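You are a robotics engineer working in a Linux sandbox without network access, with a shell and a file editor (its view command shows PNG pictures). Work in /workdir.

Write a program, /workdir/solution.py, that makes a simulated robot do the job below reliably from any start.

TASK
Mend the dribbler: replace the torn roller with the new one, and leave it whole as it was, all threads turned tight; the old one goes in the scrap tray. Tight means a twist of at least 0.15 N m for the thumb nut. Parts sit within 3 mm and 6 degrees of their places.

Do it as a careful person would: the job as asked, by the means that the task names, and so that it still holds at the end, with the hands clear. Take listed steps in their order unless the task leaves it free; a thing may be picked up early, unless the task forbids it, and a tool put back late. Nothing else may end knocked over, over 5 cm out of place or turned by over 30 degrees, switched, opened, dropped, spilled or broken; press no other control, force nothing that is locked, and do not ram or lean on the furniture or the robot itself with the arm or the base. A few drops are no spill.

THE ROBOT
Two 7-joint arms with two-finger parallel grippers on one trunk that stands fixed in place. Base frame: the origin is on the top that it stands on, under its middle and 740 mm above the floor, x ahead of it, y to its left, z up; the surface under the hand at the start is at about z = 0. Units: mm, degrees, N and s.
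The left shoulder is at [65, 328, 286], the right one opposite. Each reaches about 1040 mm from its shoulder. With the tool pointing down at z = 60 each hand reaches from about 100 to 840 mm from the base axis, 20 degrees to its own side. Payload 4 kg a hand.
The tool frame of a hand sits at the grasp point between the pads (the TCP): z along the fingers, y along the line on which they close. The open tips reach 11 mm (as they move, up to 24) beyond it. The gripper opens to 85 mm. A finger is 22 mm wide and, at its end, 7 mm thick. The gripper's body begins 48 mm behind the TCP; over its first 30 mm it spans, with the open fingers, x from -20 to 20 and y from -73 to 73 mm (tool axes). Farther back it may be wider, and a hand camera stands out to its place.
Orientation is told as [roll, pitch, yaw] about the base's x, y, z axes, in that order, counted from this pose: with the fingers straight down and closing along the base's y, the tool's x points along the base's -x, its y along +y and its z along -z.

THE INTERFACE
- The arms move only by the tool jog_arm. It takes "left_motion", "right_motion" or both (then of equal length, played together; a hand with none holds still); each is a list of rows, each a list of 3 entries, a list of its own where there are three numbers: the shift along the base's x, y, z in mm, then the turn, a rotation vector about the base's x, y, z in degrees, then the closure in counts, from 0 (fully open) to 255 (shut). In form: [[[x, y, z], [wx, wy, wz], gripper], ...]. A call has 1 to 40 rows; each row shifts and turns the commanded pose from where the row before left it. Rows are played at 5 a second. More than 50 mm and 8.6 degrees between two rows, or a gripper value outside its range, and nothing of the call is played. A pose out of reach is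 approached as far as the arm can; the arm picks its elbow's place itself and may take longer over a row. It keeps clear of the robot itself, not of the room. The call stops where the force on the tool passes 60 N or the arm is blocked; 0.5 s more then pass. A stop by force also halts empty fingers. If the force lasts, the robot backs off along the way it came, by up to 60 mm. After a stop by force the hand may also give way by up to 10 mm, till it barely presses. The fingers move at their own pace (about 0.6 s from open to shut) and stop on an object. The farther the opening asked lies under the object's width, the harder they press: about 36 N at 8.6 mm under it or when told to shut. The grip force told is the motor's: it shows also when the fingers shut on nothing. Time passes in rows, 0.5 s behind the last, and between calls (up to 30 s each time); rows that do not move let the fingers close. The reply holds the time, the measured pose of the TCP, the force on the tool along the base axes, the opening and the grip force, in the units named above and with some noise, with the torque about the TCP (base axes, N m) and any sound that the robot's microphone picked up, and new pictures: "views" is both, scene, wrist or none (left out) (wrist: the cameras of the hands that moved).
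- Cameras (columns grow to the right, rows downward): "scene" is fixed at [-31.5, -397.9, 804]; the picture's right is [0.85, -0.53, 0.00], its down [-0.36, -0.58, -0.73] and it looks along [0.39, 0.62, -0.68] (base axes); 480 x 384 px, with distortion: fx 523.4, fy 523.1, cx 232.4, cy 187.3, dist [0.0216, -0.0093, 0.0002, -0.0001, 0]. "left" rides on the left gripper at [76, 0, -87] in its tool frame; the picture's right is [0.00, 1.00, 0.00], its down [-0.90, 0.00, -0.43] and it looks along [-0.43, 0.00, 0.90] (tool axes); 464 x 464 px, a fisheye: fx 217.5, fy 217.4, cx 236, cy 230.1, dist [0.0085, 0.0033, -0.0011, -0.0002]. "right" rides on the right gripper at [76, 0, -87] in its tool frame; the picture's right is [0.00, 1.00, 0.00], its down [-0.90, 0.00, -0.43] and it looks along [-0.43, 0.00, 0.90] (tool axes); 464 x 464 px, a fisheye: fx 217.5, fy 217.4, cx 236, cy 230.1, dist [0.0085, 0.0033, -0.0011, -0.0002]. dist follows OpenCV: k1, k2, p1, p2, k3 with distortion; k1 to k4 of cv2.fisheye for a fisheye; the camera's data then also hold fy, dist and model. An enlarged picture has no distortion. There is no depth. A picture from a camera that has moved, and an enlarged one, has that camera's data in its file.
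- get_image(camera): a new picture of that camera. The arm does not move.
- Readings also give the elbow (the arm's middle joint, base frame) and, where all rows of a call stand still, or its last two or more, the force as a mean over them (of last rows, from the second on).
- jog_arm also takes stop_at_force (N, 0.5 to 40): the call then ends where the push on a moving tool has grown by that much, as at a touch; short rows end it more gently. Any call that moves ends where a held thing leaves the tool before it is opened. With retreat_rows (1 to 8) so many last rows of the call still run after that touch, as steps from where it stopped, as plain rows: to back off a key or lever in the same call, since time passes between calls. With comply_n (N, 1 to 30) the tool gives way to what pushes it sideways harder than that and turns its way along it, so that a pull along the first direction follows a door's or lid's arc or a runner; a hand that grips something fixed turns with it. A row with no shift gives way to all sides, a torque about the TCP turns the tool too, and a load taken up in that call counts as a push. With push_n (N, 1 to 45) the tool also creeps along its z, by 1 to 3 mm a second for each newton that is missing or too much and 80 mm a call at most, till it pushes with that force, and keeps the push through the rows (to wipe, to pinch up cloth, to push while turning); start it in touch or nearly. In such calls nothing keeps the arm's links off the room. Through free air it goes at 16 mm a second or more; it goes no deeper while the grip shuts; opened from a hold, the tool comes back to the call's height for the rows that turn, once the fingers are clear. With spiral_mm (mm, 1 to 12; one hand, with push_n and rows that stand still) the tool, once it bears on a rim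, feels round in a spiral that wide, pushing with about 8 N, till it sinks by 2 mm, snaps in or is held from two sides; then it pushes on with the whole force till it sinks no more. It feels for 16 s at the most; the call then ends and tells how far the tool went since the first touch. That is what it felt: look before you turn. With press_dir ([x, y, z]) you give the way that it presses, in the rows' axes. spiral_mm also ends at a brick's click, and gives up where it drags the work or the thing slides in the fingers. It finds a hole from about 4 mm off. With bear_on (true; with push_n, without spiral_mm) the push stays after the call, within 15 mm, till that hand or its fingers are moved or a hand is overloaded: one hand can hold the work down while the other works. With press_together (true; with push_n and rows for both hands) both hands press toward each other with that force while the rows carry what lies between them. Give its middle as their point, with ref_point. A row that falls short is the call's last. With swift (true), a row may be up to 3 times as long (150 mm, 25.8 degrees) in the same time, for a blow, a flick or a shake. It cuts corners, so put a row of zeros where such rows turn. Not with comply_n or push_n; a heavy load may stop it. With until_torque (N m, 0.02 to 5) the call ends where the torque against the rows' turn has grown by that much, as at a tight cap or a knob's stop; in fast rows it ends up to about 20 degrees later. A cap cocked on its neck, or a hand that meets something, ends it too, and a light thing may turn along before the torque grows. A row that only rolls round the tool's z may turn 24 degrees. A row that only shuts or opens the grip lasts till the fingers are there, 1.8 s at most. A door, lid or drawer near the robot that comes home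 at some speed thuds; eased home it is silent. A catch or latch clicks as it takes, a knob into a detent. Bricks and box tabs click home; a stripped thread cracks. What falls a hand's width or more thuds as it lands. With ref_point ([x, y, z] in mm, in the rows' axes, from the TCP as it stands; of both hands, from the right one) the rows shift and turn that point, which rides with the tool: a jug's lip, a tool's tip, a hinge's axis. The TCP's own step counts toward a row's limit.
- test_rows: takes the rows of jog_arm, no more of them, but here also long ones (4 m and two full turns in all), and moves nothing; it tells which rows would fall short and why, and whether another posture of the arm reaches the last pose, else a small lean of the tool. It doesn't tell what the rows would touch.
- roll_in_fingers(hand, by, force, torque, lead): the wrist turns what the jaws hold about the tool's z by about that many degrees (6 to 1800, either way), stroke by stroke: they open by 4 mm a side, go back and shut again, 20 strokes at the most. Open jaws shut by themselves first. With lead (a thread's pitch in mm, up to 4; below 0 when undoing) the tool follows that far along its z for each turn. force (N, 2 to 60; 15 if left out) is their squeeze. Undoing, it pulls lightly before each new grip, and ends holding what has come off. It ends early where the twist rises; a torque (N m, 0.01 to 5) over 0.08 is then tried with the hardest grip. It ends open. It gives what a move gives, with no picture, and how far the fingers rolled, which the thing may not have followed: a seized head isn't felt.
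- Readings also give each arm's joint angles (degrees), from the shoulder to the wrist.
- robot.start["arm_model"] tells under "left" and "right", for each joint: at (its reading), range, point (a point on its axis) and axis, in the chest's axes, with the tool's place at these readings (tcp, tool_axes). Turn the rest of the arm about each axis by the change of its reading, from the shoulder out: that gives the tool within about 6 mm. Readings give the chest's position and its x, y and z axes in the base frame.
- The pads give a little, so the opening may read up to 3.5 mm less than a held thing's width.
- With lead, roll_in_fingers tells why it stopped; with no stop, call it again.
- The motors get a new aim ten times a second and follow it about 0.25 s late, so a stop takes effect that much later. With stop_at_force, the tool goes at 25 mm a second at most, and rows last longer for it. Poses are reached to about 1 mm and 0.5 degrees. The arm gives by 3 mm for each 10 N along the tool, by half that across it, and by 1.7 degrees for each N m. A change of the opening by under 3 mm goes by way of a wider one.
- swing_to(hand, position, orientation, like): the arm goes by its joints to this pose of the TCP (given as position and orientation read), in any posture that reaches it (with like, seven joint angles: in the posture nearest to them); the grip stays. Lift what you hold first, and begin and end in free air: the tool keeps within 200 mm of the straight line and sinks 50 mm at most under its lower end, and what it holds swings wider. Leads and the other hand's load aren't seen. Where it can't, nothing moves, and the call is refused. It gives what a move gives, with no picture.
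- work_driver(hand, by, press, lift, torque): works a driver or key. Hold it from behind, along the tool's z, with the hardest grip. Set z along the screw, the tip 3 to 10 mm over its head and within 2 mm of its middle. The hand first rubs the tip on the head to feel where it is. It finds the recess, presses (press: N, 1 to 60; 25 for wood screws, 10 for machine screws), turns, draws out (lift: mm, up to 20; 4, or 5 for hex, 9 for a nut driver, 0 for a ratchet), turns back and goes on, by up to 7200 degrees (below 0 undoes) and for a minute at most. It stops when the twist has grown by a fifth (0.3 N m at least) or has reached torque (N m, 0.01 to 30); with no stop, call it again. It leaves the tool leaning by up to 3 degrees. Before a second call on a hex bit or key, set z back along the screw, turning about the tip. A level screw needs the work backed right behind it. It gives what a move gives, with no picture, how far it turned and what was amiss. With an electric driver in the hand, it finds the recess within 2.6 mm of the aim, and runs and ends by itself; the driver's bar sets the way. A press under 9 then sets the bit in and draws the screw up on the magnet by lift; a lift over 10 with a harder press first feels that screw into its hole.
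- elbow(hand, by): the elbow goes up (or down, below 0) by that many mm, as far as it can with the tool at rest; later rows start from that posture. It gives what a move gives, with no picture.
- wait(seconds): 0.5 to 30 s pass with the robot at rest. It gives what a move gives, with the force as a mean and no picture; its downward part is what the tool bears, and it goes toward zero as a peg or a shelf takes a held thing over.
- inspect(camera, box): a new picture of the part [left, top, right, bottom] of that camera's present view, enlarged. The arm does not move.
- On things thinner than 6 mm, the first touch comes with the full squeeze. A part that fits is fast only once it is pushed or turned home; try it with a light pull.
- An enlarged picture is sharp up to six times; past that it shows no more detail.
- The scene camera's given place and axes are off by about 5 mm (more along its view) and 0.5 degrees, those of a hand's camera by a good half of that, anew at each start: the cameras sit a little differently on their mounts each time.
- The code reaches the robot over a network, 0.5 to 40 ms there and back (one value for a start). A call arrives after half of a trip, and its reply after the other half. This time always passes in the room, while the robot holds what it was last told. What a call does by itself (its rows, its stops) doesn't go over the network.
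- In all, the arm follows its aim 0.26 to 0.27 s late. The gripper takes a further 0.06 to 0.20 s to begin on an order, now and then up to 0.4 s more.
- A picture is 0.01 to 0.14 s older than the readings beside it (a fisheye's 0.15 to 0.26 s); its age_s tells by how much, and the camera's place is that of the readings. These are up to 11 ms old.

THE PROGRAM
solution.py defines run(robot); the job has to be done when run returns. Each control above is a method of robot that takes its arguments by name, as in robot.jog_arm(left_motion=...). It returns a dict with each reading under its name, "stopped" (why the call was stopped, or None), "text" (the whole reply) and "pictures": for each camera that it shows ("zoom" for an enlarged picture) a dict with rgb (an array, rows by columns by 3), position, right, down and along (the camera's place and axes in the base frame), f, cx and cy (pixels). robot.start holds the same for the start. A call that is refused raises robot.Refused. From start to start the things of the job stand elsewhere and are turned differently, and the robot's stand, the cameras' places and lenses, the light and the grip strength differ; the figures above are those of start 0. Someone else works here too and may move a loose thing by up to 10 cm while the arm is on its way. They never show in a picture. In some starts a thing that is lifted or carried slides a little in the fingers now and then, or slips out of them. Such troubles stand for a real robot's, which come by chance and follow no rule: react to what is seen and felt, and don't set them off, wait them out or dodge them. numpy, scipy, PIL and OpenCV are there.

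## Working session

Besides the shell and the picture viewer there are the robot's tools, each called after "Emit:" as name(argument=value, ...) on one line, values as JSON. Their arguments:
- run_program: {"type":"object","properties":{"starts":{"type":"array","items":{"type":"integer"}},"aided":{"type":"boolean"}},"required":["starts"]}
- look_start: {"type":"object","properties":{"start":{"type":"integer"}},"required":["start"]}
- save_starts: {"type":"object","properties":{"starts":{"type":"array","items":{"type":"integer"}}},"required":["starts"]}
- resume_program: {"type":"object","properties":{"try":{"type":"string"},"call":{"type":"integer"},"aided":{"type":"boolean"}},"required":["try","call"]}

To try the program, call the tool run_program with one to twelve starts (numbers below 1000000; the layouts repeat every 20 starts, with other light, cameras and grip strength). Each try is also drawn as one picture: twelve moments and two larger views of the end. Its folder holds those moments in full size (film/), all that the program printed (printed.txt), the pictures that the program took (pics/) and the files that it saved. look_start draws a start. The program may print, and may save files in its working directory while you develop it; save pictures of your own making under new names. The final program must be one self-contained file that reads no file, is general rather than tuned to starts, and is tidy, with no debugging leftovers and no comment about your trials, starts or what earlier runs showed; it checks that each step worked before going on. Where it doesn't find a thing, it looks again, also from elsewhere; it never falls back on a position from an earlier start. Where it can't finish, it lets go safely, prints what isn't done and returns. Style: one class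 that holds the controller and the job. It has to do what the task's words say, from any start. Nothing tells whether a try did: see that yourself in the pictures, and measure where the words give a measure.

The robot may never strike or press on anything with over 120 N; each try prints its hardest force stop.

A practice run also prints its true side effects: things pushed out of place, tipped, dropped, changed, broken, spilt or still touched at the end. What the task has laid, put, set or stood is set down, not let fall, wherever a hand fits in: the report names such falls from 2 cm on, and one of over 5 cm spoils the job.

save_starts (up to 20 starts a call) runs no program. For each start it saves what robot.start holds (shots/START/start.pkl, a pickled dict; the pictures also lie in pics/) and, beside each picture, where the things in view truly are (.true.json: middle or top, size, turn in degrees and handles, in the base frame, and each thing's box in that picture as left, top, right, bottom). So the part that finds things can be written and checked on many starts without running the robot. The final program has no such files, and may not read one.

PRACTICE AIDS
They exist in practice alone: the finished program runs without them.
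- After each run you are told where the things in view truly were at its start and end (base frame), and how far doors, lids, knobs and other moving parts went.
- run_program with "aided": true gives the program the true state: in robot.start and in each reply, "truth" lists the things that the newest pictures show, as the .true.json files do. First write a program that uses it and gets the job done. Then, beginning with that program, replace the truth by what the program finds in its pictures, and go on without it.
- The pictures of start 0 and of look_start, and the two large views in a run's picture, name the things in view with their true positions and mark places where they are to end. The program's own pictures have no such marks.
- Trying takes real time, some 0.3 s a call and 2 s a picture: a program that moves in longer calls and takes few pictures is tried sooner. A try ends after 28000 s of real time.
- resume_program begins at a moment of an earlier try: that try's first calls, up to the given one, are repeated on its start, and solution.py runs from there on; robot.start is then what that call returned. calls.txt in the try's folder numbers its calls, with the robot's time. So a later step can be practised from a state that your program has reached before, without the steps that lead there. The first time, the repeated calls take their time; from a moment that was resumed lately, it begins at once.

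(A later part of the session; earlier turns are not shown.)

View /workdir/m.png

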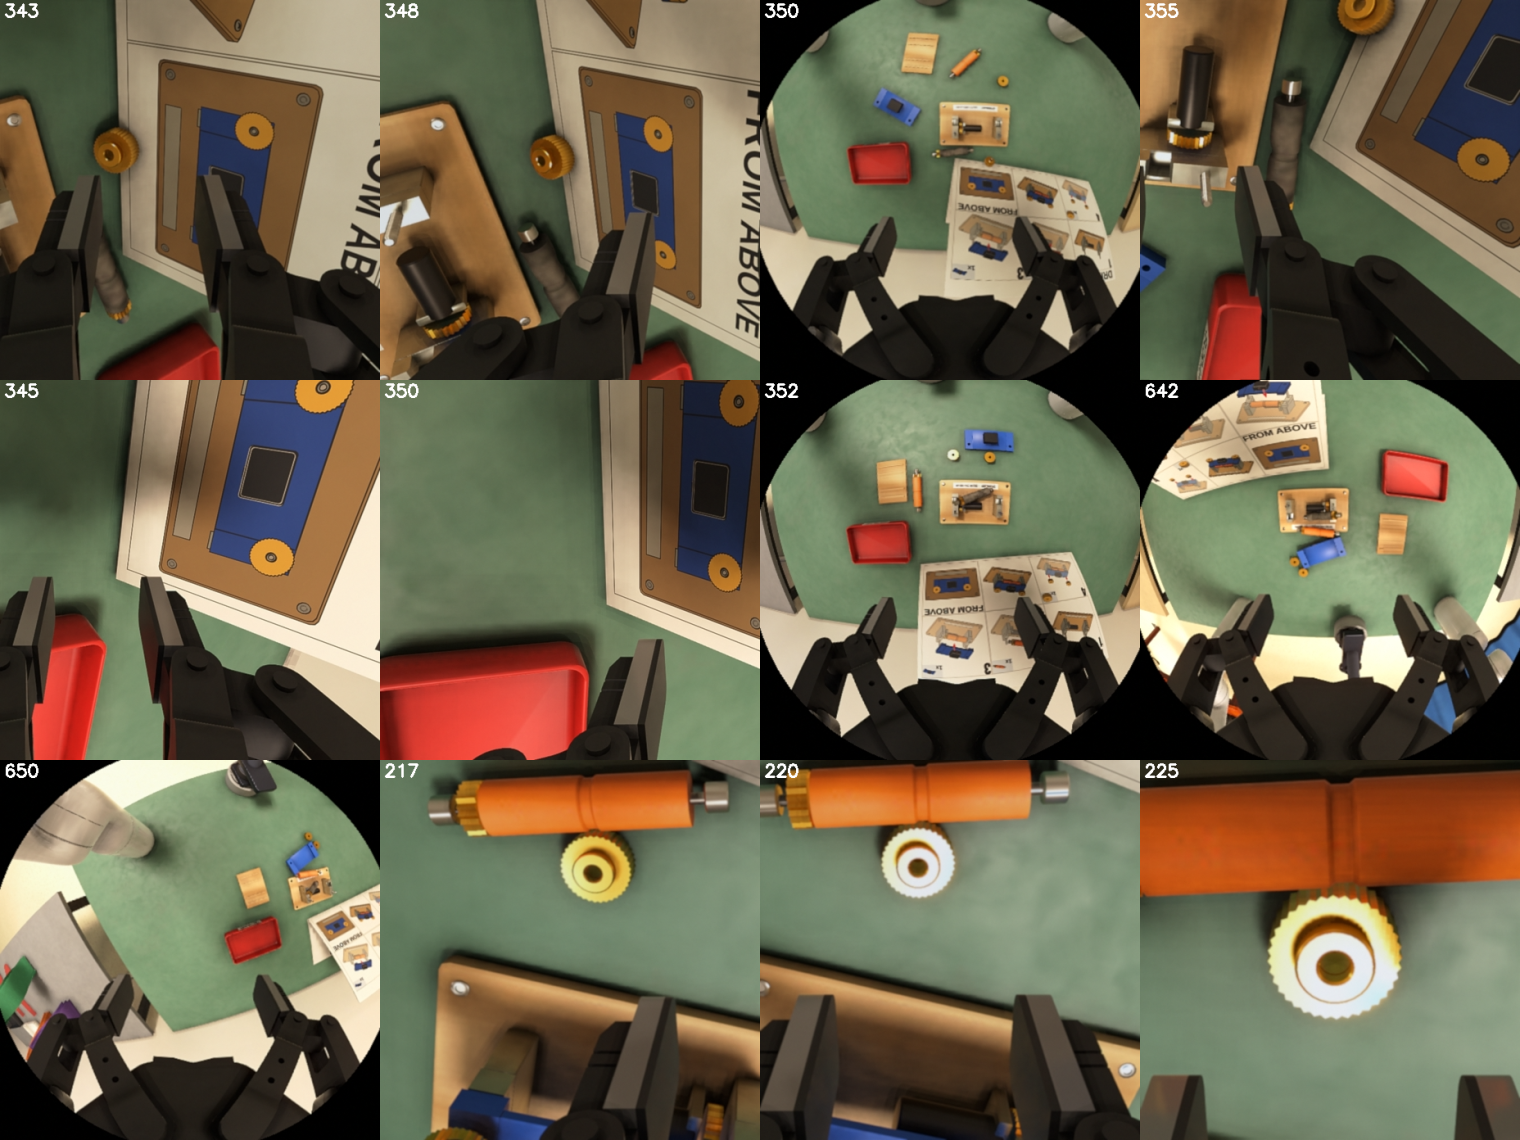

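```bash
cd /workdir && wc -l main.py dev.py && sed -n 1,420p main.py
```

```text
 1507 main.py
   79 dev.py
 1586 total
"""Mend the dribbler: swap the torn roller for the new one and close it up again.

One hand does the work and finds everything with its own camera. Lengths are in mm, angles in
degrees, and poses are 4 x 4 matrices in the base frame.
"""
from types import SimpleNamespace

import cv2
import numpy as np
from numpy.linalg import inv, norm
from scipy import ndimage
from scipy.spatial.transform import Rotation


# ---------------------------------------------------------------- geometry

def turn(vector):
    return Rotation.from_rotvec(vector, degrees=True).as_matrix()


def turn_vector(axes):
    return Rotation.from_matrix(axes).as_rotvec(degrees=True)


def frame(place=(0, 0, 0), axes=np.eye(3)):
    pose = np.eye(4)
    pose[:3, :3], pose[:3, 3] = axes, place
    return pose


def level(x=0., y=0., z=0., yaw=0.):
    return frame((x, y, z), turn([0, 0, yaw]))


def pitched(angle):
    return frame(axes=turn([0, angle, 0]))


def apply(pose, points):
    return np.asarray(points, float) @ pose[:3, :3].T + pose[:3, 3]


def heading(pose):
    """Direction of the pose's x axis about the vertical."""
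    return np.degrees(np.arctan2(pose[1, 0], pose[0, 0]))


def wrap(angle):
    return (angle + 180) % 360 - 180


def gap(a, b):
    """Level distance between two poses."""
    return norm(a[:2, 3] - b[:2, 3])


def likeness(a, b):
    """One for equal poses, fading as they differ."""
    return np.exp(-norm(a[:3, 3] - b[:3, 3]) / 30 - norm(turn_vector(a[:3, :3].T @ b[:3, :3])) / 30)


def nudged(pose, change, axes=np.eye(3)):
    """The pose shifted by change[:3] and turned in place by change[3:], both along the axes."""
    return frame(pose[:3, 3] + axes @ change[:3], turn(axes @ change[3:]) @ pose[:3, :3])


def unrolled(pose, up):
    """The pose turned about its own x axis till its z axis is as near to up as it gets."""
    side = np.cross(up, pose[:3, 0])
    side /= norm(side)
    return frame(pose[:3, 3], np.column_stack([pose[:3, 0], side, np.cross(pose[:3, 0], side)]))


def box(x0, x1, y0, y1, z0, z1):
    return np.array([[x, y, z] for x in (x0, x1) for y in (y0, y1) for z in (z0, z1)], float)


def solid(corners):
    """Points all through a box."""
    spans = [np.linspace(low, high, int((high - low) / 6) + 2) for low, high in zip(corners.min(0), corners.max(0))]
    return np.stack(np.meshgrid(*spans), -1).reshape(-1, 3)


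def ring(radius, z):
    angle = np.radians(np.arange(0, 360, 12))
    return np.column_stack([radius * np.cos(angle), radius * np.sin(angle), np.full(len(angle), z)])


# ---------------------------------------------------------------- the hand and the dribbler

DOWN = frame(axes=np.diag([-1., 1., -1.]))      # the tool with its fingers straight down
UP = np.array([0., 0., 1.])
STILL = [0., 0., 0.]
SHUT, WIDE = 0., 85.
UPPER_ARM, FOREARM, WRIST = 421., 314., 309.    # the last from the wrist's middle to the TCP
TIP = 23.3                                      # how far the fingertips reach beyond the TCP
NUT_OPENING = 31.                               # round a nut on its stud; any wider meets the bridge's block
LEANS = (-25., 60.)                             # how far the hand can pitch near the table; camera up is positive
SWING = 120.                                    # a stroke at a nut takes the wrist this far either way


def tool_yaw(tool):
    return np.degrees(np.arctan2(-tool[0, 1], tool[1, 1]))


def righted(tool):
    """The tool pose as it is or, if it leans far, with the fingers straight down."""
    return tool if tool[2, 2] < -.8 else level(*tool[:3, 3], tool_yaw(tool)) @ DOWN


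def between(start, goal, step=35., spin=0.):
    """Tool poses straight from start to goal, turning about the vertical the way that is nearest to `spin`."""
    yaw = tool_yaw(start), tool_yaw(goal)
    lean = [turn_vector((level(yaw=-y) @ pose @ DOWN)[:3, :3]) for y, pose in zip(yaw, (start, goal))]
    spin += wrap(yaw[1] - yaw[0] - spin)
    shift = goal[:3, 3] - start[:3, 3]
    count = int(max(1, np.ceil(norm(shift) / step), np.ceil(np.hypot(spin, norm(lean[1] - lean[0])) / 8)))
    return [level(*start[:3, 3] + shift * t, yaw[0] + spin * t)
            @ frame(axes=turn(lean[0] + (lean[1] - lean[0]) * t)) @ DOWN for t in np.linspace(0, 1, count + 1)]


def finger_points(opening, side, back):
    """Points in one finger and its links, in the tool frame, up to `back` behind the TCP."""
    behind = np.arange(-TIP, back, 3.2)
    knots = [-TIP, -17.2, -17, 25, 48, 75]
    half = np.interp(behind, knots, [11, 11, 11, 14, 20, 38])
    thick = np.interp(behind, knots, [7.5, 7.5, 13.5, 32, 50, 54])
    return np.array([[x * w, side * (opening / 2 + y * t), -z]
                     for z, w, t in zip(behind, half, thick)
                     for x in np.linspace(-1, 1, 7) for y in np.linspace(0, 1, 5)])


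def hand_points(opening):
    camera_body = [[x, y, -68] for x in range(20, 101, 8) for y in range(-24, 25, 8)]
    wrist = [ring(40, -back) for back in range(70, 130, 10)] + [ring(80, -back) for back in range(130, 311, 30)]
    return np.vstack([finger_points(opening, 1, 75), finger_points(opening, -1, 75), camera_body, *wrist])


# The dribbler's frame lies on the table under the bridge's middle, with x towards the studs.
PLATE = box(-55, 45, -80, 80, 0, 8)
CHEEKS = [box(-25, 24, 40, 52, 0, 46), box(-25, 24, -52, -40, 0, 46)]
STUDS = [box(9, 15, 43, 49, 0, 68), box(9, 15, -49, -43, 0, 68)]
DRIVE = [box(-5, 11, -28, 13, 0, 32), box(-9, 15, -38, -24, 0, 36)]
BODY = [PLATE, *CHEEKS, *STUDS, *DRIVE]
COVER = [box(-23, 23, -54, 54, 0, 55), box(-13, 10, -15, 15, 0, 71),       # the bridge in its place
         ring(12, 69) + [12, -46, 0], ring(12, 69) + [12, 46, 0]]           # and the nuts on it
ROLLER_SEAT = level(-11, 0, 40, -90)            # a roller's x axis points to its gear
BRIDGE_SEAT = level(z=46)
NUT_SEATS = [level(12, -46, 55), level(12, 46, 55)]
THREAD_RISE = 5.                                # a nut's height over its seat where the thread begins
STROKE_RISE = .8 * SWING / 180                  # from the thread's pitch
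TIGHT = 0.23                                    # N m, with a margin over the 0.15 asked for
RUBBER = (-36.5, 30.5)                          # the ends of the rubber along a roller
TRAY = np.array([[x * 80, y * 50, z] for x, y in ((1, .8), (.87, 1)) for x in (x, -x) for y in (y, -y) for z in (0, 30)])
LEAFLET_SLOPE, LEAFLET_DEPTH = 265 / 193, 200.


# ---------------------------------------------------------------- colours

def chroma(rgb, tint=(0., 0.)):
    """Red and blue against green, as logarithms counted from the table's tint, and lightness."""
    logs = np.log(np.asarray(rgb, np.float32) + 8)
    return SimpleNamespace(r=logs[..., 0] - logs[..., 1] - tint[0],
                           b=logs[..., 2] - logs[..., 1] - tint[1], light=logs.max(-1), green=logs[..., 1])


def table_tint(picture):
    c = chroma(picture['rgb'][60:250, 100:360])
    table = (c.r < -.04) & (c.b < -.12) & (c.light > 4)
    return np.median(c.r[table]), np.median(c.b[table])


def ramp(value, low, high):
    return np.clip((value - low) / (high - low), 0, 1)


def not_table(c):
    return ramp(np.hypot(c.r, c.b), .04, .24)


def warm(c):
    return ramp(c.r, .05, .32)


def wooden(c):
    return (c.r > .2) & (c.r < .65) & (c.b > -.4) & (c.b < 0)


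def pale(c):
    return (abs(c.r - .23) < .15) & (abs(c.b - .2) < .2)


def blue(c):
    return ramp(c.b - c.r, 0, .6)


def red(c):
    return ramp(c.r, .6, 1) * ramp(c.b, -.4, -.15)


def orange(c):
    return ramp(c.r, .38, .72) * ramp(-c.b, .15, .45) * ramp(c.r + .5 * c.b, .05, .3) * ramp(c.light, 3.9, 4.6)


def gleaming_orange(c):
    return orange(c) + .55 * warm(c) * ramp(c.light, 3.9, 4.6)


def brass(c):
    return ramp(-c.b, .3, .55) * ramp(c.r + .5 * c.b, .3, .15)


def gleaming_brass(c):
    white = ramp(c.green, 5.3, 5.48) * not_table(c) * ramp(c.r, .45, .33)
    bluish = ramp(c.green, 4.75, 4.95) * ramp(c.light, 5.1, 5.3) * ramp(c.b - c.r, .1, .35)
    return np.maximum(brass(c), np.maximum(white, bluish))


def grey(c):
    return ramp(np.hypot(c.r - .3, c.b - .07), .27, .12) * ramp(c.light, 5.35, 5.15)


def black(c):
    return ramp(c.light, 4.9, 4.6) * ramp(c.r, -.05, .1) * ramp(c.b - c.r, .5, .3)


def dark(c):
    return -(c.light + c.b) / .5


# ---------------------------------------------------------------- pictures

def camera(picture, pose, tint):
    return SimpleNamespace(
        rgb=picture['rgb'].astype(np.float32), pose=pose, tint=tint, hidden=None,
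        f=np.array([picture['f'], picture.get('fy', picture['f'])]),
        centre=np.array([picture['cx'], picture['cy']]),
        dist=picture['dist'] if picture.get('model') == 'fisheye' else None)


def given_pose(picture):
    axes = np.column_stack([picture[name] for name in ('right', 'down', 'along')])
    return frame(picture['position'], Rotation.from_matrix(axes).as_matrix())


def project(cam, points):
    q = (np.asarray(points, float) - cam.pose[:3, 3]) @ cam.pose[:3, :3]
    if cam.dist is None:
        return q[..., :2] / np.maximum(q[..., 2:], 1) * cam.f + cam.centre
    radius = np.hypot(q[..., 0], q[..., 1]) + 1e-9
    angle = np.arctan2(radius, q[..., 2])
    bent = angle * np.polyval([*cam.dist[::-1], 1], angle ** 2)
    return q[..., :2] * (bent / radius)[..., None] * cam.f + cam.centre


def sample(image, px):
    px = np.asarray(px, np.float32)
    return cv2.remap(image, px[..., 0], px[..., 1], cv2.INTER_LINEAR)


def colours(cam, points):
    """The chroma that the picture shows at a list of points."""
    return chroma(sample(cam.rgb, project(cam, points)[None])[0], cam.tint)


def visible(cam, px):
    return sample(cam.hidden, px) + (sample(np.ones_like(cam.hidden), px) == 0) == 0


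def fill_hull(mask, px):
    cv2.fillConvexPoly(mask, cv2.convexHull(np.round(px).astype(np.int32)), 1)
    return mask


# ---------------------------------------------------------------- fitting outlines

def outline(rim, colour, keep=lambda points, pose: True):
    """rim(camera, pose) gives a thing's border, inside which it has this colour; keep picks the parts to trust."""
    return SimpleNamespace(rim=rim, colour=colour, keep=keep)


def convex_rim(corners):
    def rim(cam, pose):
        px = project(cam, apply(pose, corners)).astype(np.float32)
        return corners[cv2.convexHull(px, returnPoints=False).ravel()]
    return rim


def rubber_rim(cam, pose):
    """The border of a roller's rubber as the camera sees it; the gear hides one end face."""
    eye = apply(inv(pose), cam.pose[:3, 3])
    half = np.arccos(9 / max(np.hypot(eye[1], eye[2]), 10))
    plain_end = 2 * np.pi - half if eye[0] < RUBBER[0] else -half
    angle = np.arctan2(eye[2], eye[1]) + np.r_[np.linspace(-half, half, 16), np.linspace(half, plain_end, 16)]
    return np.column_stack([np.repeat(RUBBER[::-1], 16), 9 * np.cos(angle), 9 * np.sin(angle)])


def bore_rim(cam, pose):
    """The mouth of a nut's bore that faces the camera."""
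    return ring(2.9, 14 if apply(inv(pose), cam.pose[:3, 3])[2] > 7 else 0)


def bridge_rim(cam, pose):
    """The border of the bridge's deck and, if it is seen from below, of its feet."""
    from_below = apply(inv(pose), cam.pose[:3, 3])[2] < 9
    return convex_rim(box(-22.9, 22.9, -53.9, 53.9, 0 if from_below else 6, 9))(cam, pose)


def solid_on_bridge(points, pose):
    y, z = abs(points[:, 1]), points[:, 2]
    return (z > 8.9) | np.where(z < 5.9, y > 38, y < 32)


def clear_on_nut(points, pose):
    """Of a nut that lies flat only the upper face, since its side mirrors what is round it."""
    z, upright = points[:, 2], pose[2, 2]
    return (z - 9) * np.sign(upright) > 4.9 if abs(upright) > .7 else abs(z - 2) > 1.9


def rubber_outlines(sides, ends):
    """The two sides of a roller's rubber, its end at the gear and its plain end, by their colours."""
    return [outline(rubber_rim, sides, lambda p, _: (p[:, 0] > RUBBER[0]) & (p[:, 0] < RUBBER[1])),
            outline(rubber_rim, ends, lambda p, _: p[:, 0] >= RUBBER[1]),
            outline(rubber_rim, ends, lambda p, _: p[:, 0] <= RUBBER[0])]


PLATE_OUTLINE = outline(convex_rim(PLATE), warm)
BRIDGE_OUTLINE = outline(bridge_rim, blue, solid_on_bridge)
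TRAY_OUTLINE = outline(convex_rim(TRAY), red)
NUT_OUTLINE = outline(convex_rim(np.vstack([ring(6.9, 0), ring(11.6, 4), ring(11.6, 14)])), gleaming_brass, clear_on_nut)
BORE_OUTLINE = outline(bore_rim, dark)


def trace(cam, pose, shape, reach):
    """Seeks the outline's edge within `reach` pixels of where the pose puts it.

    Gives the points of the outline that were matched, their normals and matches in the picture,
    and how many points were in view.
    """
    rim = shape.rim(cam, pose)
    px = project(cam, apply(pose, rim))
    side = np.roll(px, -1, 0) - px
    length = norm(side, axis=1)
    ends = np.cumsum(length)
    along = np.linspace(0, ends[-1], 2 * int(np.clip(ends[-1] / 3, 8, 900)) + 1)[1::2]
    k = np.searchsorted(ends, along)
    points = rim[k] + (np.roll(rim, -1, 0) - rim)[k] * (1 - (ends[k] - along) / length[k])[:, None]
    outward = np.sign(np.sum(px[:, 0] * side[:, 1] - px[:, 1] * side[:, 0]))
    normals = outward * side[k, ::-1] * [1, -1] / length[k, None]
    px = project(cam, apply(pose, points))

    offsets = np.arange(-reach - 3, reach + 3.1, .5)
    rays = px[:, None] + normals[:, None] * offsets[:, None]
    rgb = sample(cam.rgb, rays)
    score = shape.colour(chroma(rgb, cam.tint))
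    fall = score[:, 4:-6] - score[:, 6:-4] + .5 * (score[:, :-10] - score[:, 10:])
    best = np.argmax(fall[:, 1:-1] - .1 * abs(offsets[6:-6]) / reach, 1) + 6
    window = np.arange(len(px))[:, None], best[:, None] + np.arange(-6, 7)
    rgb, score = rgb[window], score[window]
    inner, outer = rgb[:, :2].mean(1), rgb[:, -2:].mean(1)
    contrast = np.maximum(np.sum((inner - outer) ** 2, 1), 1)
    share = np.einsum('nkc,nc->nk', rgb[:, 2:-2] - outer[:, None], inner - outer) / contrast[:, None]
    matches = px + normals * (offsets[best] - 2.25 + .5 * np.clip(share, 0, 1).sum(1))[:, None]

    shown = visible(cam, px[None])[0] & shape.keep(points, pose)
    good = shown & visible(cam, rays[window]).all(1) & (score[:, :2].mean(1) - score[:, -2:].mean(1) > .45)
    return points[good], normals[good], matches[good], shown.sum()


def fit(scene, spread, reaches=(24, 12, 6, 3)):
    """Finds the numbers x that lay scene(x), a list of (camera, pose, outline), on the pictures.

    spread tells how far each number may be from zero. Also gives the share of the edges that fit.
    """
    x, stiffness = np.zeros(len(spread)), 1 / np.square(spread)
    for reach in reaches:
        traced = [trace(*item, reach) for item in scene(x)]

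        def misses(trial):
            return np.concatenate([np.sum((project(cam, apply(pose, points)) - matches) * normals, 1)
                                   for (cam, pose, _), (points, normals, matches, _) in zip(scene(trial), traced)])

        for scale in (reach, reach / 2, reach / 4, reach / 4):
            miss = misses(x)
            slope = np.column_stack([(misses(x + step) - miss) * 100 for step in np.eye(len(x)) / 100])
            weighted = slope.T / (1 + (miss / scale) ** 2)
            x = x - np.linalg.solve(weighted @ slope + np.diag(stiffness), weighted @ miss + stiffness * x)
    return x, np.sum(abs(misses(x)) < 2) / max(sum(item[3] for item in traced), 20)


def fit_pose(cams, guess, outlines, spread, axes=np.eye(3), reaches=(32, 16, 8, 4, 3)):
    def scene(change):
        pose = nudged(guess, change, axes)
        return [(cam, pose, shape) for cam in cams for shape in outlines]

    change, quality = fit(scene, spread, reaches)
    return nudged(guess, change, axes), quality


def best_fit(cams, guess, outlines, spread, axes=np.eye(3)):
    """The best of three fits that begin at different places along the part's x axis."""
    fits = [fit_pose(cams, guess @ level(shift), outlines, spread, axes) for shift in (0, -7, 7)]
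    return max(fits, key=lambda found: found[1] - gap(found[0], guess) / 400)


def gear_ahead(cam, roller):
    """How much more brass there is at the end of the rubber to which the x axis points than at the other."""
    eye = apply(inv(roller), cam.pose[:3, 3])
    angle = np.arctan2(eye[2], eye[1]) + np.linspace(-1, 1, 15)
    band = np.array([[s, 8.5 * np.cos(a), 8.5 * np.sin(a)] for s in range(-6, 15) for a in angle])
    ahead = colours(cam, apply(roller, band + [RUBBER[1], 0, 0]))
    behind = colours(cam, apply(roller, band * [-1, 1, 1] + [RUBBER[0], 0, 0]))
    return brass(ahead).mean() - brass(behind).mean()


def holes_ahead(cam, bridge, x):
    """Whether the blue is broken, by holes or nuts, on the side to which the x axis points."""
    spots = np.vstack([ring(r, 9) + [x, y, 0] for r in (.7, 1.8) for y in (-46, 46)])
    ahead, behind = (colours(cam, apply(bridge, spots * [side, 1, 1])) for side in (1, -1))
    return np.mean(blue(ahead) * np.exp(ahead.light)) < np.mean(blue(behind) * np.exp(behind.light))
```

```bash
cd /workdir && sed -n 420,830p main.py
```

```text
    return np.mean(blue(ahead) * np.exp(ahead.light)) < np.mean(blue(behind) * np.exp(behind.light))


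def block_shown(cams, bridge):
    """How far the pictures are black where the bridge's block should be, or blue where its deck hides it."""
    block, agreement = solid(box(-7, 7, -10, 10, 14, 22)), []
    for cam in cams:
        eye = apply(inv(bridge), cam.pose[:3, 3])
        crossing = block[:, 0] + (eye[0] - block[:, 0]) * (block[:, 2] - 9) / np.maximum(block[:, 2] - eye[2], 1)
        c = colours(cam, apply(bridge, block))
        agreement.append(np.where((eye[2] < 9) & (abs(crossing) < 23), blue(c), black(c)))
    return np.mean(agreement)


# ---------------------------------------------------------------- the table from above

CELL = 2.
GRID = np.stack(np.meshgrid(np.arange(0, 820, CELL), np.arange(-850, 850, CELL), [0.], indexing='ij'), -1)[:, :, 0]


def cells(points):
    index = np.round((points[..., :2] - GRID[0, 0, :2]) / CELL).astype(int)
    return tuple(np.clip(index[..., k], 0, GRID.shape[k] - 1) for k in (0, 1))


def away(pose):
    """Each cell's level distance from the pose."""
    return norm(GRID[..., :2] - pose[:2, 3], axis=-1)


def peak(score):
    return GRID[np.unravel_index(score.argmax(), score.shape)]


def footprint(points):
    return fill_hull(np.zeros(GRID.shape[:2], np.uint8), np.column_stack(cells(points)[::-1])) > 0


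def shadow(view, points):
    """The cells that a convex thing covers in a view from above, with a small rim."""
    dropped = view.eye + (points - view.eye) * (view.eye[2] / (view.eye[2] - points[:, 2:]))
    return ndimage.binary_dilation(footprint(dropped), iterations=2)


def from_above(cam, laden=False):
    """Lays a fisheye picture on the table, and tells what stands on the table from what does not."""
    px = project(cam, GRID)
    off = px - cam.centre
    seen = (off[..., 1] < 20) & (norm(off, axis=-1) < 238) & (abs(off) < 224).all(-1)
    if laden:
        seen &= (off[..., 1] < -75) | (abs(off[..., 0]) > 115)
    c = chroma(sample(cam.rgb, px), cam.tint)
    bare = seen & (not_table(c) < .5) & (c.light > 3.4)
    labels, _ = ndimage.label(ndimage.binary_opening(seen & (bare | ~pale(c))))
    mostly_table = np.flatnonzero(np.bincount(labels[bare & (labels > 0)], minlength=1) > 1500)
    table = ndimage.binary_fill_holes(np.isin(labels, mostly_table))
    return SimpleNamespace(cam=cam, eye=cam.pose[:3, 3], c=c, seen=seen, table=table, bare=bare & table)


def patches(view, mask, z, lengths, widths, fringe=0):
    """The level poses, x along the length, of the patches of this size, taken to be at height z.

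    They have to lie on the table, or within so many cells of it.
    """
    found, mask = [], mask & view.seen & ndimage.maximum_filter(view.table, 2 * fringe + 1)
    for border in cv2.findContours(mask.astype(np.uint8), cv2.RETR_LIST, cv2.CHAIN_APPROX_NONE)[0]:
        spots = view.eye + (GRID[border[:, 0, 1], border[:, 0, 0]] - view.eye) * (1 - z / view.eye[2])
        (x, y), (length, width), yaw = cv2.minAreaRect(spots[:, :2].astype(np.float32))
        if length < width:
            length, width, yaw = width, length, yaw + 90
        outer = cv2.contourArea(border, oriented=True) < 0
        if outer and lengths[0] < length + CELL < lengths[1] and widths[0] < width + CELL < widths[1]:
            found.append(level(x, y, z, yaw))
    return found


def spot_dribbler(view):
    """The dribbler is a blue bar on a wooden plate with table round it, unlike its printed likeness."""
    for bar in patches(view, blue(view.c) > .6, 55, (88, 125), (36, 62)):
        pose = level(*bar[:2, 3], 0, heading(bar) + 90)
        if not holes_ahead(view.cam, pose @ BRIDGE_SEAT, 15):
            pose = pose @ level(yaw=180)
        plate = footprint(apply(pose, PLATE))
        around = footprint(apply(pose, box(-80, 70, -105, 105, 0, 0))) & ~plate
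        if wooden(view.c)[plate].mean() > .2 and view.bare[around].mean() > .3:
            return pose
    return None


def spot_tray(view):
    return next((p @ level(z=-25) for p in patches(view, red(view.c) > .5, 25, (140, 190), (82, 128))), None)


def is_empty(cam, tray):
    floor = apply(tray, [[x, y, 12] for x in range(-30, 31, 4) for y in range(-38, 39, 2)])
    return red(colours(cam, floor)).mean() > .9


def reaches_over_rim(roller, tray):
    ends = apply(inv(tray) @ roller, [[-48, 0, 0], [48, 0, 0]])
    return gap(roller, tray) < 120 and (abs(ends[:, :2]) > TRAY.max(0)[:2]).any()


def spot_leaflet(view, near):
    """The footprint of the leaning leaflet, from the longest straight border of the table nearby."""
    border = GRID[view.table & ndimage.binary_dilation(view.seen & ~view.table)][:, :2] - near[:2, 3]
    close = border[norm(border, axis=1) < 300]
    votes = np.array([np.histogram(close @ level(yaw=yaw)[:2, 0], np.arange(40, 305, 5))[0] for yaw in range(360)])
    yaw, depth = np.unravel_index(votes.argmax(), votes.shape)
    if votes.max() < 35:
        return None
    pose = level(*near[:2, 3], 0, yaw) @ level(42.5 + 5 * depth)
    local = apply(inv(pose), np.column_stack([border + near[:2, 3], np.zeros(len(border))]))
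    along = np.sort(local[abs(local[:, 0]) < 6, 1])
    run = max(np.split(along, np.flatnonzero(np.diff(along) > 110) + 1), key=len)
    return SimpleNamespace(pose=pose, span=(run[0] - 6, run[-1] + 6))


# ---------------------------------------------------------------- the loose parts

def part(name, outlines, bounds, **measures):
    """width: between the pads; opening: to take it; hold: the TCP's height over its origin;
    room: the bare table that it needs round it."""
    return SimpleNamespace(name=name, outlines=outlines, bounds=bounds, **measures)


ROLLER = dict(bounds=box(-53, 53, -9, 9, -9, 9), width=18, opening=32, hold=17, room=78)
NEW_ROLLER = part('new roller', rubber_outlines(gleaming_orange, orange), **ROLLER)
TORN_ROLLER = part('torn roller', rubber_outlines(grey, grey), **ROLLER)
NUT = part('thumb nut', [NUT_OUTLINE, BORE_OUTLINE], box(-12, 12, -12, 12, 0, 14),
           width=24, opening=36, hold=27.5, room=55)
BRIDGE = part('bridge', [BRIDGE_OUTLINE], box(-23, 23, -54, 54, 0, 25),
              width=30, opening=46, hold=35, room=88)
UPTURNED_BRIDGE = part('bridge', BRIDGE.outlines, BRIDGE.bounds, width=46, opening=56, hold=-8, room=88)
BRIDGE_REVERSED = level(z=12) @ pitched(180)        # the same deck with the block on its other side
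ROLLER_REVERSED = level(sum(RUBBER), 0, 0, 180)     # the same rubber with the gear at its other end
NUT_REVERSED = level(z=18) @ pitched(180)           # the same knurl with the boss on its other side
NUT_ON_RIM = level(z=12) @ pitched(90) @ level(z=-9)


def sightings(view, item):
    """Where the view shows something like this part, if it lay on the table."""
    c = view.c
    if item is NEW_ROLLER:
        return [p @ level(-np.mean(RUBBER)) for p in patches(view, orange(c) > .5, 9, (48, 95), (9, 30))]
    if item is TORN_ROLLER:
        body = ndimage.binary_opening(grey(c) > .5, iterations=2)
        return [p @ level(-np.mean(RUBBER)) for p in patches(view, body, 9, (60, 105), (11, 28), 10)]
    if item is BRIDGE:
        return [p @ level(z=-9, yaw=90) for p in patches(view, blue(c) > .6, 9, (88, 145), (12, 72))]
    masks = ~view.bare, ndimage.binary_closing(brass(c) > .5)
    return [p @ level(z=-9) for mask in masks for p in patches(view, mask, 9, (19, 42), (11, 38))
            if gleaming_brass(colours(view.cam, apply(p, ring(5, 0)))).mean() > .25]


def guesses_from(eye, item, sighting):
    """The poses that a part may have, the likeliest first, if it was sighted so from this eye."""
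    sight = eye - sighting[:3, 3]
    poses = [level(*sight * rise / sight[2]) @ sighting for rise in (0, 14, 30, 46, 60)]
    if item is NUT:
        return poses + [pose @ level(yaw=yaw) @ NUT_ON_RIM for pose in poses[:2] for yaw in range(0, 180, 30)]
    slopes = [frame(axes=turn(axis * angle)) for axis in np.eye(3)[int(item is not BRIDGE):2] for angle in (35, -35)]
    on_edge = [poses[1] @ pitched(angle) for angle in (125, -125) if item is BRIDGE]
    return poses + on_edge + [pose @ slope for pose in poses[1:4:2] for slope in slopes]


def fit_part(cams, item, guess):
    """The pose of a part that lies near the guess in all these pictures, and how well it fits."""
    spread = [8, 8, 6, .5, .5, 15] if item is NUT else [8, 8, 6, 5, 5, 8]
    pose, quality = best_fit(cams, guess, item.outlines, spread)
    if item is NUT:
        fits = [fit_pose(cams, pose @ way_up, item.outlines, spread) for way_up in (np.eye(4), NUT_REVERSED)]
        pose, quality = max(fits, key=lambda found: found[1])
    if item is BRIDGE:
        if block_shown(cams, pose) < .5:
            pose, quality = fit_pose(cams, pose @ BRIDGE_REVERSED, item.outlines, spread)
        quality *= min(block_shown(cams, pose) + .1, 1)
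        if not holes_ahead(cams[-1], pose, 12):
            pose = pose @ level(yaw=180)
    if item in (NEW_ROLLER, TORN_ROLLER):
        if sum(gear_ahead(cam, pose) for cam in cams) < 0:
            pose = pose @ ROLLER_REVERSED
        pose, quality = fit_pose(cams, pose, item.outlines[:2], spread, reaches=(20, 12, 6, 3))
        pose = unrolled(pose, UP)
    return pose, quality


def grasps(item, pose):
    """The tool poses in which a part that lies so can be taken, each with a cost.

    A nut that has toppled is taken with the hand leaning back, so that leaning forward rights it.
    So is a bridge that stands on its edge; one that lies on its back is first set on its edge.
    """
    if item is UPTURNED_BRIDGE:
        return [(abs(shift) / 5, pose @ level(0, shift, item.hold, yaw)) for shift in (0, 20, -20) for yaw in (90, -90)]
    if item is BRIDGE and pose[2, 2] < abs(pose[2, 0]):
        beside = pose @ level(z=21.5) @ pitched(90 * np.sign(pose[2, 0]))
        return [(rise, beside @ level(z=21 + rise, yaw=yaw) @ DOWN) for rise in (0, 2, 4) for yaw in (0, 180)]
    if item is BRIDGE:
        return [(0, pose @ level(z=item.hold, yaw=yaw) @ DOWN) for yaw in (0, 180)]
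    if item is not NUT:
        return [(abs(shift) / 5 + 2 * (abs(shift) > 9) + abs(lean) / 6 + rise,
                 pose @ frame((shift, 0, 0), turn([lean, 0, 0])) @ level(z=item.hold + rise, yaw=yaw) @ DOWN)
                for shift in (0, 7, -7, 15, -15, 23, -23) for lean in (0, 8, -8, 16, -16, 26, -26)
                for rise in (0, 2.5) for yaw in (0, 180)]
    middle, (x, y, z) = apply(pose, [0, 0, 9]), pose[:3, 2]
    yaws = range(0, 360, 15) if abs(z) > .9 else [np.degrees(np.arctan2(-y, -x)) + yaw for yaw in (0, 180)]
    leans = [(0, 0)] if z > .9 else [(0, LEANS[0]), (8, LEANS[0] / 2), (16, 0)]
    inset = level(-6, 0, -21.5) if z < -.9 else level(z=9 - item.hold)
    poses = [(cost + abs(shift) / 2, level(*middle, yaw) @ pitched(lean) @ DOWN @ level(shift) @ inset)
             for yaw in yaws for cost, lean in leans for shift in (0, 6, -6)]
    return [(cost + 18 * (grasp[:3, 0] @ pose[:3, 2] < -.6), grasp) for cost, grasp in poses]


def crowding(heights):
    """A function that tells how near a set of points comes to what stands on the table."""
    widened = [cv2.dilate(heights.astype(np.float32), cv2.getStructuringElement(cv2.MORPH_ELLIPSE, (size, size)))
               for size in (7, 5, 3, 1)]

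    def cost(points):
        where = cells(points)
        hits = np.array([np.sum(points[:, 2] < wide[where] + .8) for wide in widened])
        return (hits > 0) @ [1, 2, 6, 25] + hits[-1] / 5
    return cost


def required(found, name):
    if found is None:
        raise LookupError(f'the {name} is not to be seen')
    return found


class DribblerMender:
    """Moves the arms and does the job.

    A LookupError means that a part is not where it should be, and the step is tried again;
    a RuntimeError ends the job.
    """

    def __init__(self, robot):
        self.robot = robot
        self.reply = robot.start
        self.hand = self.worker = self.helper = None
        self.aim = self.opening = None          # what the moving hand was last told
        self.mounts, self.aside = {}, {}        # for each hand, its camera's pose on it and where it waits
        self.load = self.held = None            # the part in the hand, and its pose in the tool frame
        self.slack = 0.                         # how much lower the part may hang, if that pose is in doubt
        self.dribbler = self.leaflet = self.view = None
        self.clutter = np.full(GRID.shape[:2], 32.)
        self.covered = True                     # whether the bridge is on
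        self.roller_out = False                 # whether the torn roller has left its seat
        self.studs = [SimpleNamespace(seat=None, has_nut=True) for _ in NUT_SEATS]
        self.bad_places, self.false_leads, self.failed_grasps = [], [], []

    # ------------------------------------------------------------ readings and motion

    def reading(self, name):
        return self.reply[f'{self.hand}_{name}']

    def tool(self):
        axes = Rotation.from_euler('xyz', self.reading('orientation'), degrees=True).as_matrix()
        return frame(self.reading('position'), axes) @ DOWN

    def use(self, hand):
        """Makes this hand the one that moves and looks."""
        self.hand, self.opening = hand, WIDE
        self.aim = self.tool()
        self.mounts.setdefault(hand, inv(self.aim) @ given_pose(self.robot.start['pictures'][hand]))

    def shoulder(self, hand=None):
        joint = self.robot.start['arm_model'][hand or self.hand]['point'][1]
        return level(*(np.array(self.robot.start['chest position']) + joint))

    def bearing(self, pose):
        x, y = pose[:2, 3] - self.shoulder()[:2, 3]
        return np.degrees(np.arctan2(y, x))

    def posture(self, goal):
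        """The wrist's distance from the shoulder, its bend and its roll at the goal, with the elbow at its highest."""
        line = apply(goal, [0, 0, -WRIST]) - self.shoulder()[:3, 3]
        span = norm(line)
        drop = np.arccos(np.clip((span ** 2 + FOREARM ** 2 - UPPER_ARM ** 2) / (2 * span * FOREARM), -1, 1))
        slope = max(np.arcsin(line[2] / span) - drop, -1.5)
        outward = np.r_[line[:2] / norm(line[:2]), 0]
        x, y, z = (outward * np.cos(slope) + UP * np.sin(slope)) @ goal[:3, :3]
        bend = np.arctan2((outward * np.sin(slope) - UP * np.cos(slope)) @ goal[:3, 2], z)
        return SimpleNamespace(span=span, bend=np.degrees(bend), roll=np.degrees(np.arctan2(y, x)))

    def last_joint(self):
        """The last joint's angle, counted anticlockwise from above for either arm."""
        arm = self.robot.start['arm_model'][self.hand]
        return -np.sign(np.dot(arm['axis'][6], arm['tool_axes'][2])) * self.reading('joint angles')[6]

    def wrist(self, goal=None):
        """The last joint's angle, now or at the goal, if the elbow were at its highest.

        It is zero where the tool's x axis points away from the shoulder.
        """
        joint = self.last_joint()
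        now = joint + wrap(self.posture(self.aim).roll - joint)
        if goal is None:
            return now
        then = self.posture(goal).roll
        return then + 360 * np.sign(now) if abs(then) > 172 and then * now < 0 else then

    def upright(self, place, wrist):
        """The tool pointing down at this place, with the last joint at this angle."""
        return level(*place, self.bearing(frame(place)) + wrist - 180) @ DOWN

    def stretch(self, goal):
        """A cost that grows as the goal takes the arm too far out or in, or the wrist too straight or bent."""
        arm = self.posture(goal)
        return (max(arm.span - 705, 255 - arm.span, 0) + max(arm.bend - 105, 15 - arm.bend, 0)) / 5

    def strain(self, goal):
        """The stretch, and a cost that grows as the goal takes the last joint far, or towards its stops."""
        wrist = self.wrist(goal)
        return self.stretch(goal) + max(abs(wrist) - 140, 0) / 20 + abs(wrist - self.wrist()) / 250

    def row(self, shift=STILL, spin=STILL):
        counts = int(np.clip(round((WIDE - self.opening) * 3), 0, 255))
        return [[float(v) for v in shift], [float(v) for v in spin], counts]

    def way_to(self, goal, step=35.):
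        return between(self.aim, goal, step)

    def roomy_way_to(self, goal, step):
        """Poses that turn the way the wrist has room for, and never while the tool leans far."""
        start, end = righted(self.aim), righted(goal)
        wrist = self.wrist() + wrap(self.posture(start).roll - self.wrist())
        way = between(start, end, step, self.wrist(end) - wrist + wrap(self.bearing(end) - self.bearing(start)))
        if start is not self.aim:
            way = between(self.aim, start) + way[1:]
        return way if end is goal else way + between(end, goal)[1:]

    def rows_along(self, way):
        return [self.row(b[:3, 3] - a[:3, 3], turn_vector(b[:3, :3] @ a[:3, :3].T)) for a, b in zip(way, way[1:])]

    def rolling(self, angle):
        count = int(np.ceil(abs(angle) / 20.01))
        return [self.row(spin=UP * angle / count) for _ in range(count)]

    def play(self, rows, **options):
        """Plays the rows and keeps track of the commanded pose. Tells whether they were stopped."""
        for first in range(0, len(rows), 40):
            batch = rows[first:first + 40]
            self.reply = self.robot.jog_arm(**{f'{self.hand}_motion': batch}, **options)
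            for shift, spin, _ in batch:
                self.aim = nudged(self.aim, np.r_[shift, spin])
            if self.reply['stopped'] or 'push_n' in options:
                self.aim = self.tool()
                break
        if self.load and self.reading('gripper_width') < self.load.width - 6:
            lost, self.load, self.slack = self.load, None, 0.
            raise LookupError(f'the {lost.name} slipped out of the fingers')
        return bool(self.reply['stopped'])

    def settle(self, tolerance=8.):
        """Draws the aim a little towards the pose that is read in free air; tells whether the two agree."""
        tool = self.tool()
        miss = np.r_[tool[:3, 3] - self.aim[:3, 3], turn_vector(tool[:3, :3] @ self.aim[:3, :3].T)]
        there = norm(miss[:3]) < tolerance and norm(miss[3:]) < tolerance / 2
        self.aim = nudged(self.aim, miss * .2) if there else tool
        return there

    def follow(self, way):
        """Moves through free air along these poses. If it cannot get to the last, it goes back the way it came."""
        goal, rest = way[-1], way
        for tolerance in (4, 4, 8):
            if self.play(self.rows_along(rest) + [self.row()]) and 'left the tool' not in self.reply['stopped']:
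                break
            if self.settle(tolerance) and norm(self.aim[:3, 3] - goal[:3, 3]) < tolerance:
                return
            rest = self.way_to(goal, 20)
        reached = np.argmax([likeness(pose, self.aim) for pose in way])
        self.play(self.rows_along(self.way_to(way[reached]) + way[:reached][::-1]) + [self.row()])
        self.settle()
        raise LookupError(f'the hand did not get to {goal[:3, 3].round()}')

    def move(self, goal, step=35.):
        self.follow(self.way_to(goal, step))

    def feel_to(self, goal, step=1.5, force=3.):
        """Moves gently towards the goal. Tells whether something was touched on the way."""
        return self.play(self.rows_along(self.way_to(goal, step)), stop_at_force=force)

    def set_fingers(self, opening):
        self.opening = opening
        if opening > SHUT:
            self.load, self.slack = None, 0.
        self.play([self.row()])

    def grips_width(self, item):
        return -5 < self.reading('gripper_width') - item.width < 2.5

    def raise_elbow(self):
        if not self.load and abs(self.wrist() - self.last_joint()) > 25:
            self.reply = self.robot.elbow(hand=self.hand, by=300)

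    def glide(self, goal, step=45.):
        """Moves through free air, turning the way that the wrist has room for, and keeps the elbow up."""
        self.raise_elbow()
        self.follow(self.roomy_way_to(goal, step))
        self.raise_elbow()

    def can_visit(self, goal):
        """Whether the arm can bring the tool down to the goal, and away again."""
        over, back = level(z=80) @ goal, goal @ level(z=-45)
        way = self.roomy_way_to(over, 45)[::3] + [over, goal, back, righted(level(z=70) @ back)]
        return 'fall short' not in self.robot.test_rows(**{f'{self.hand}_motion': self.rows_along(way)})['text']
```

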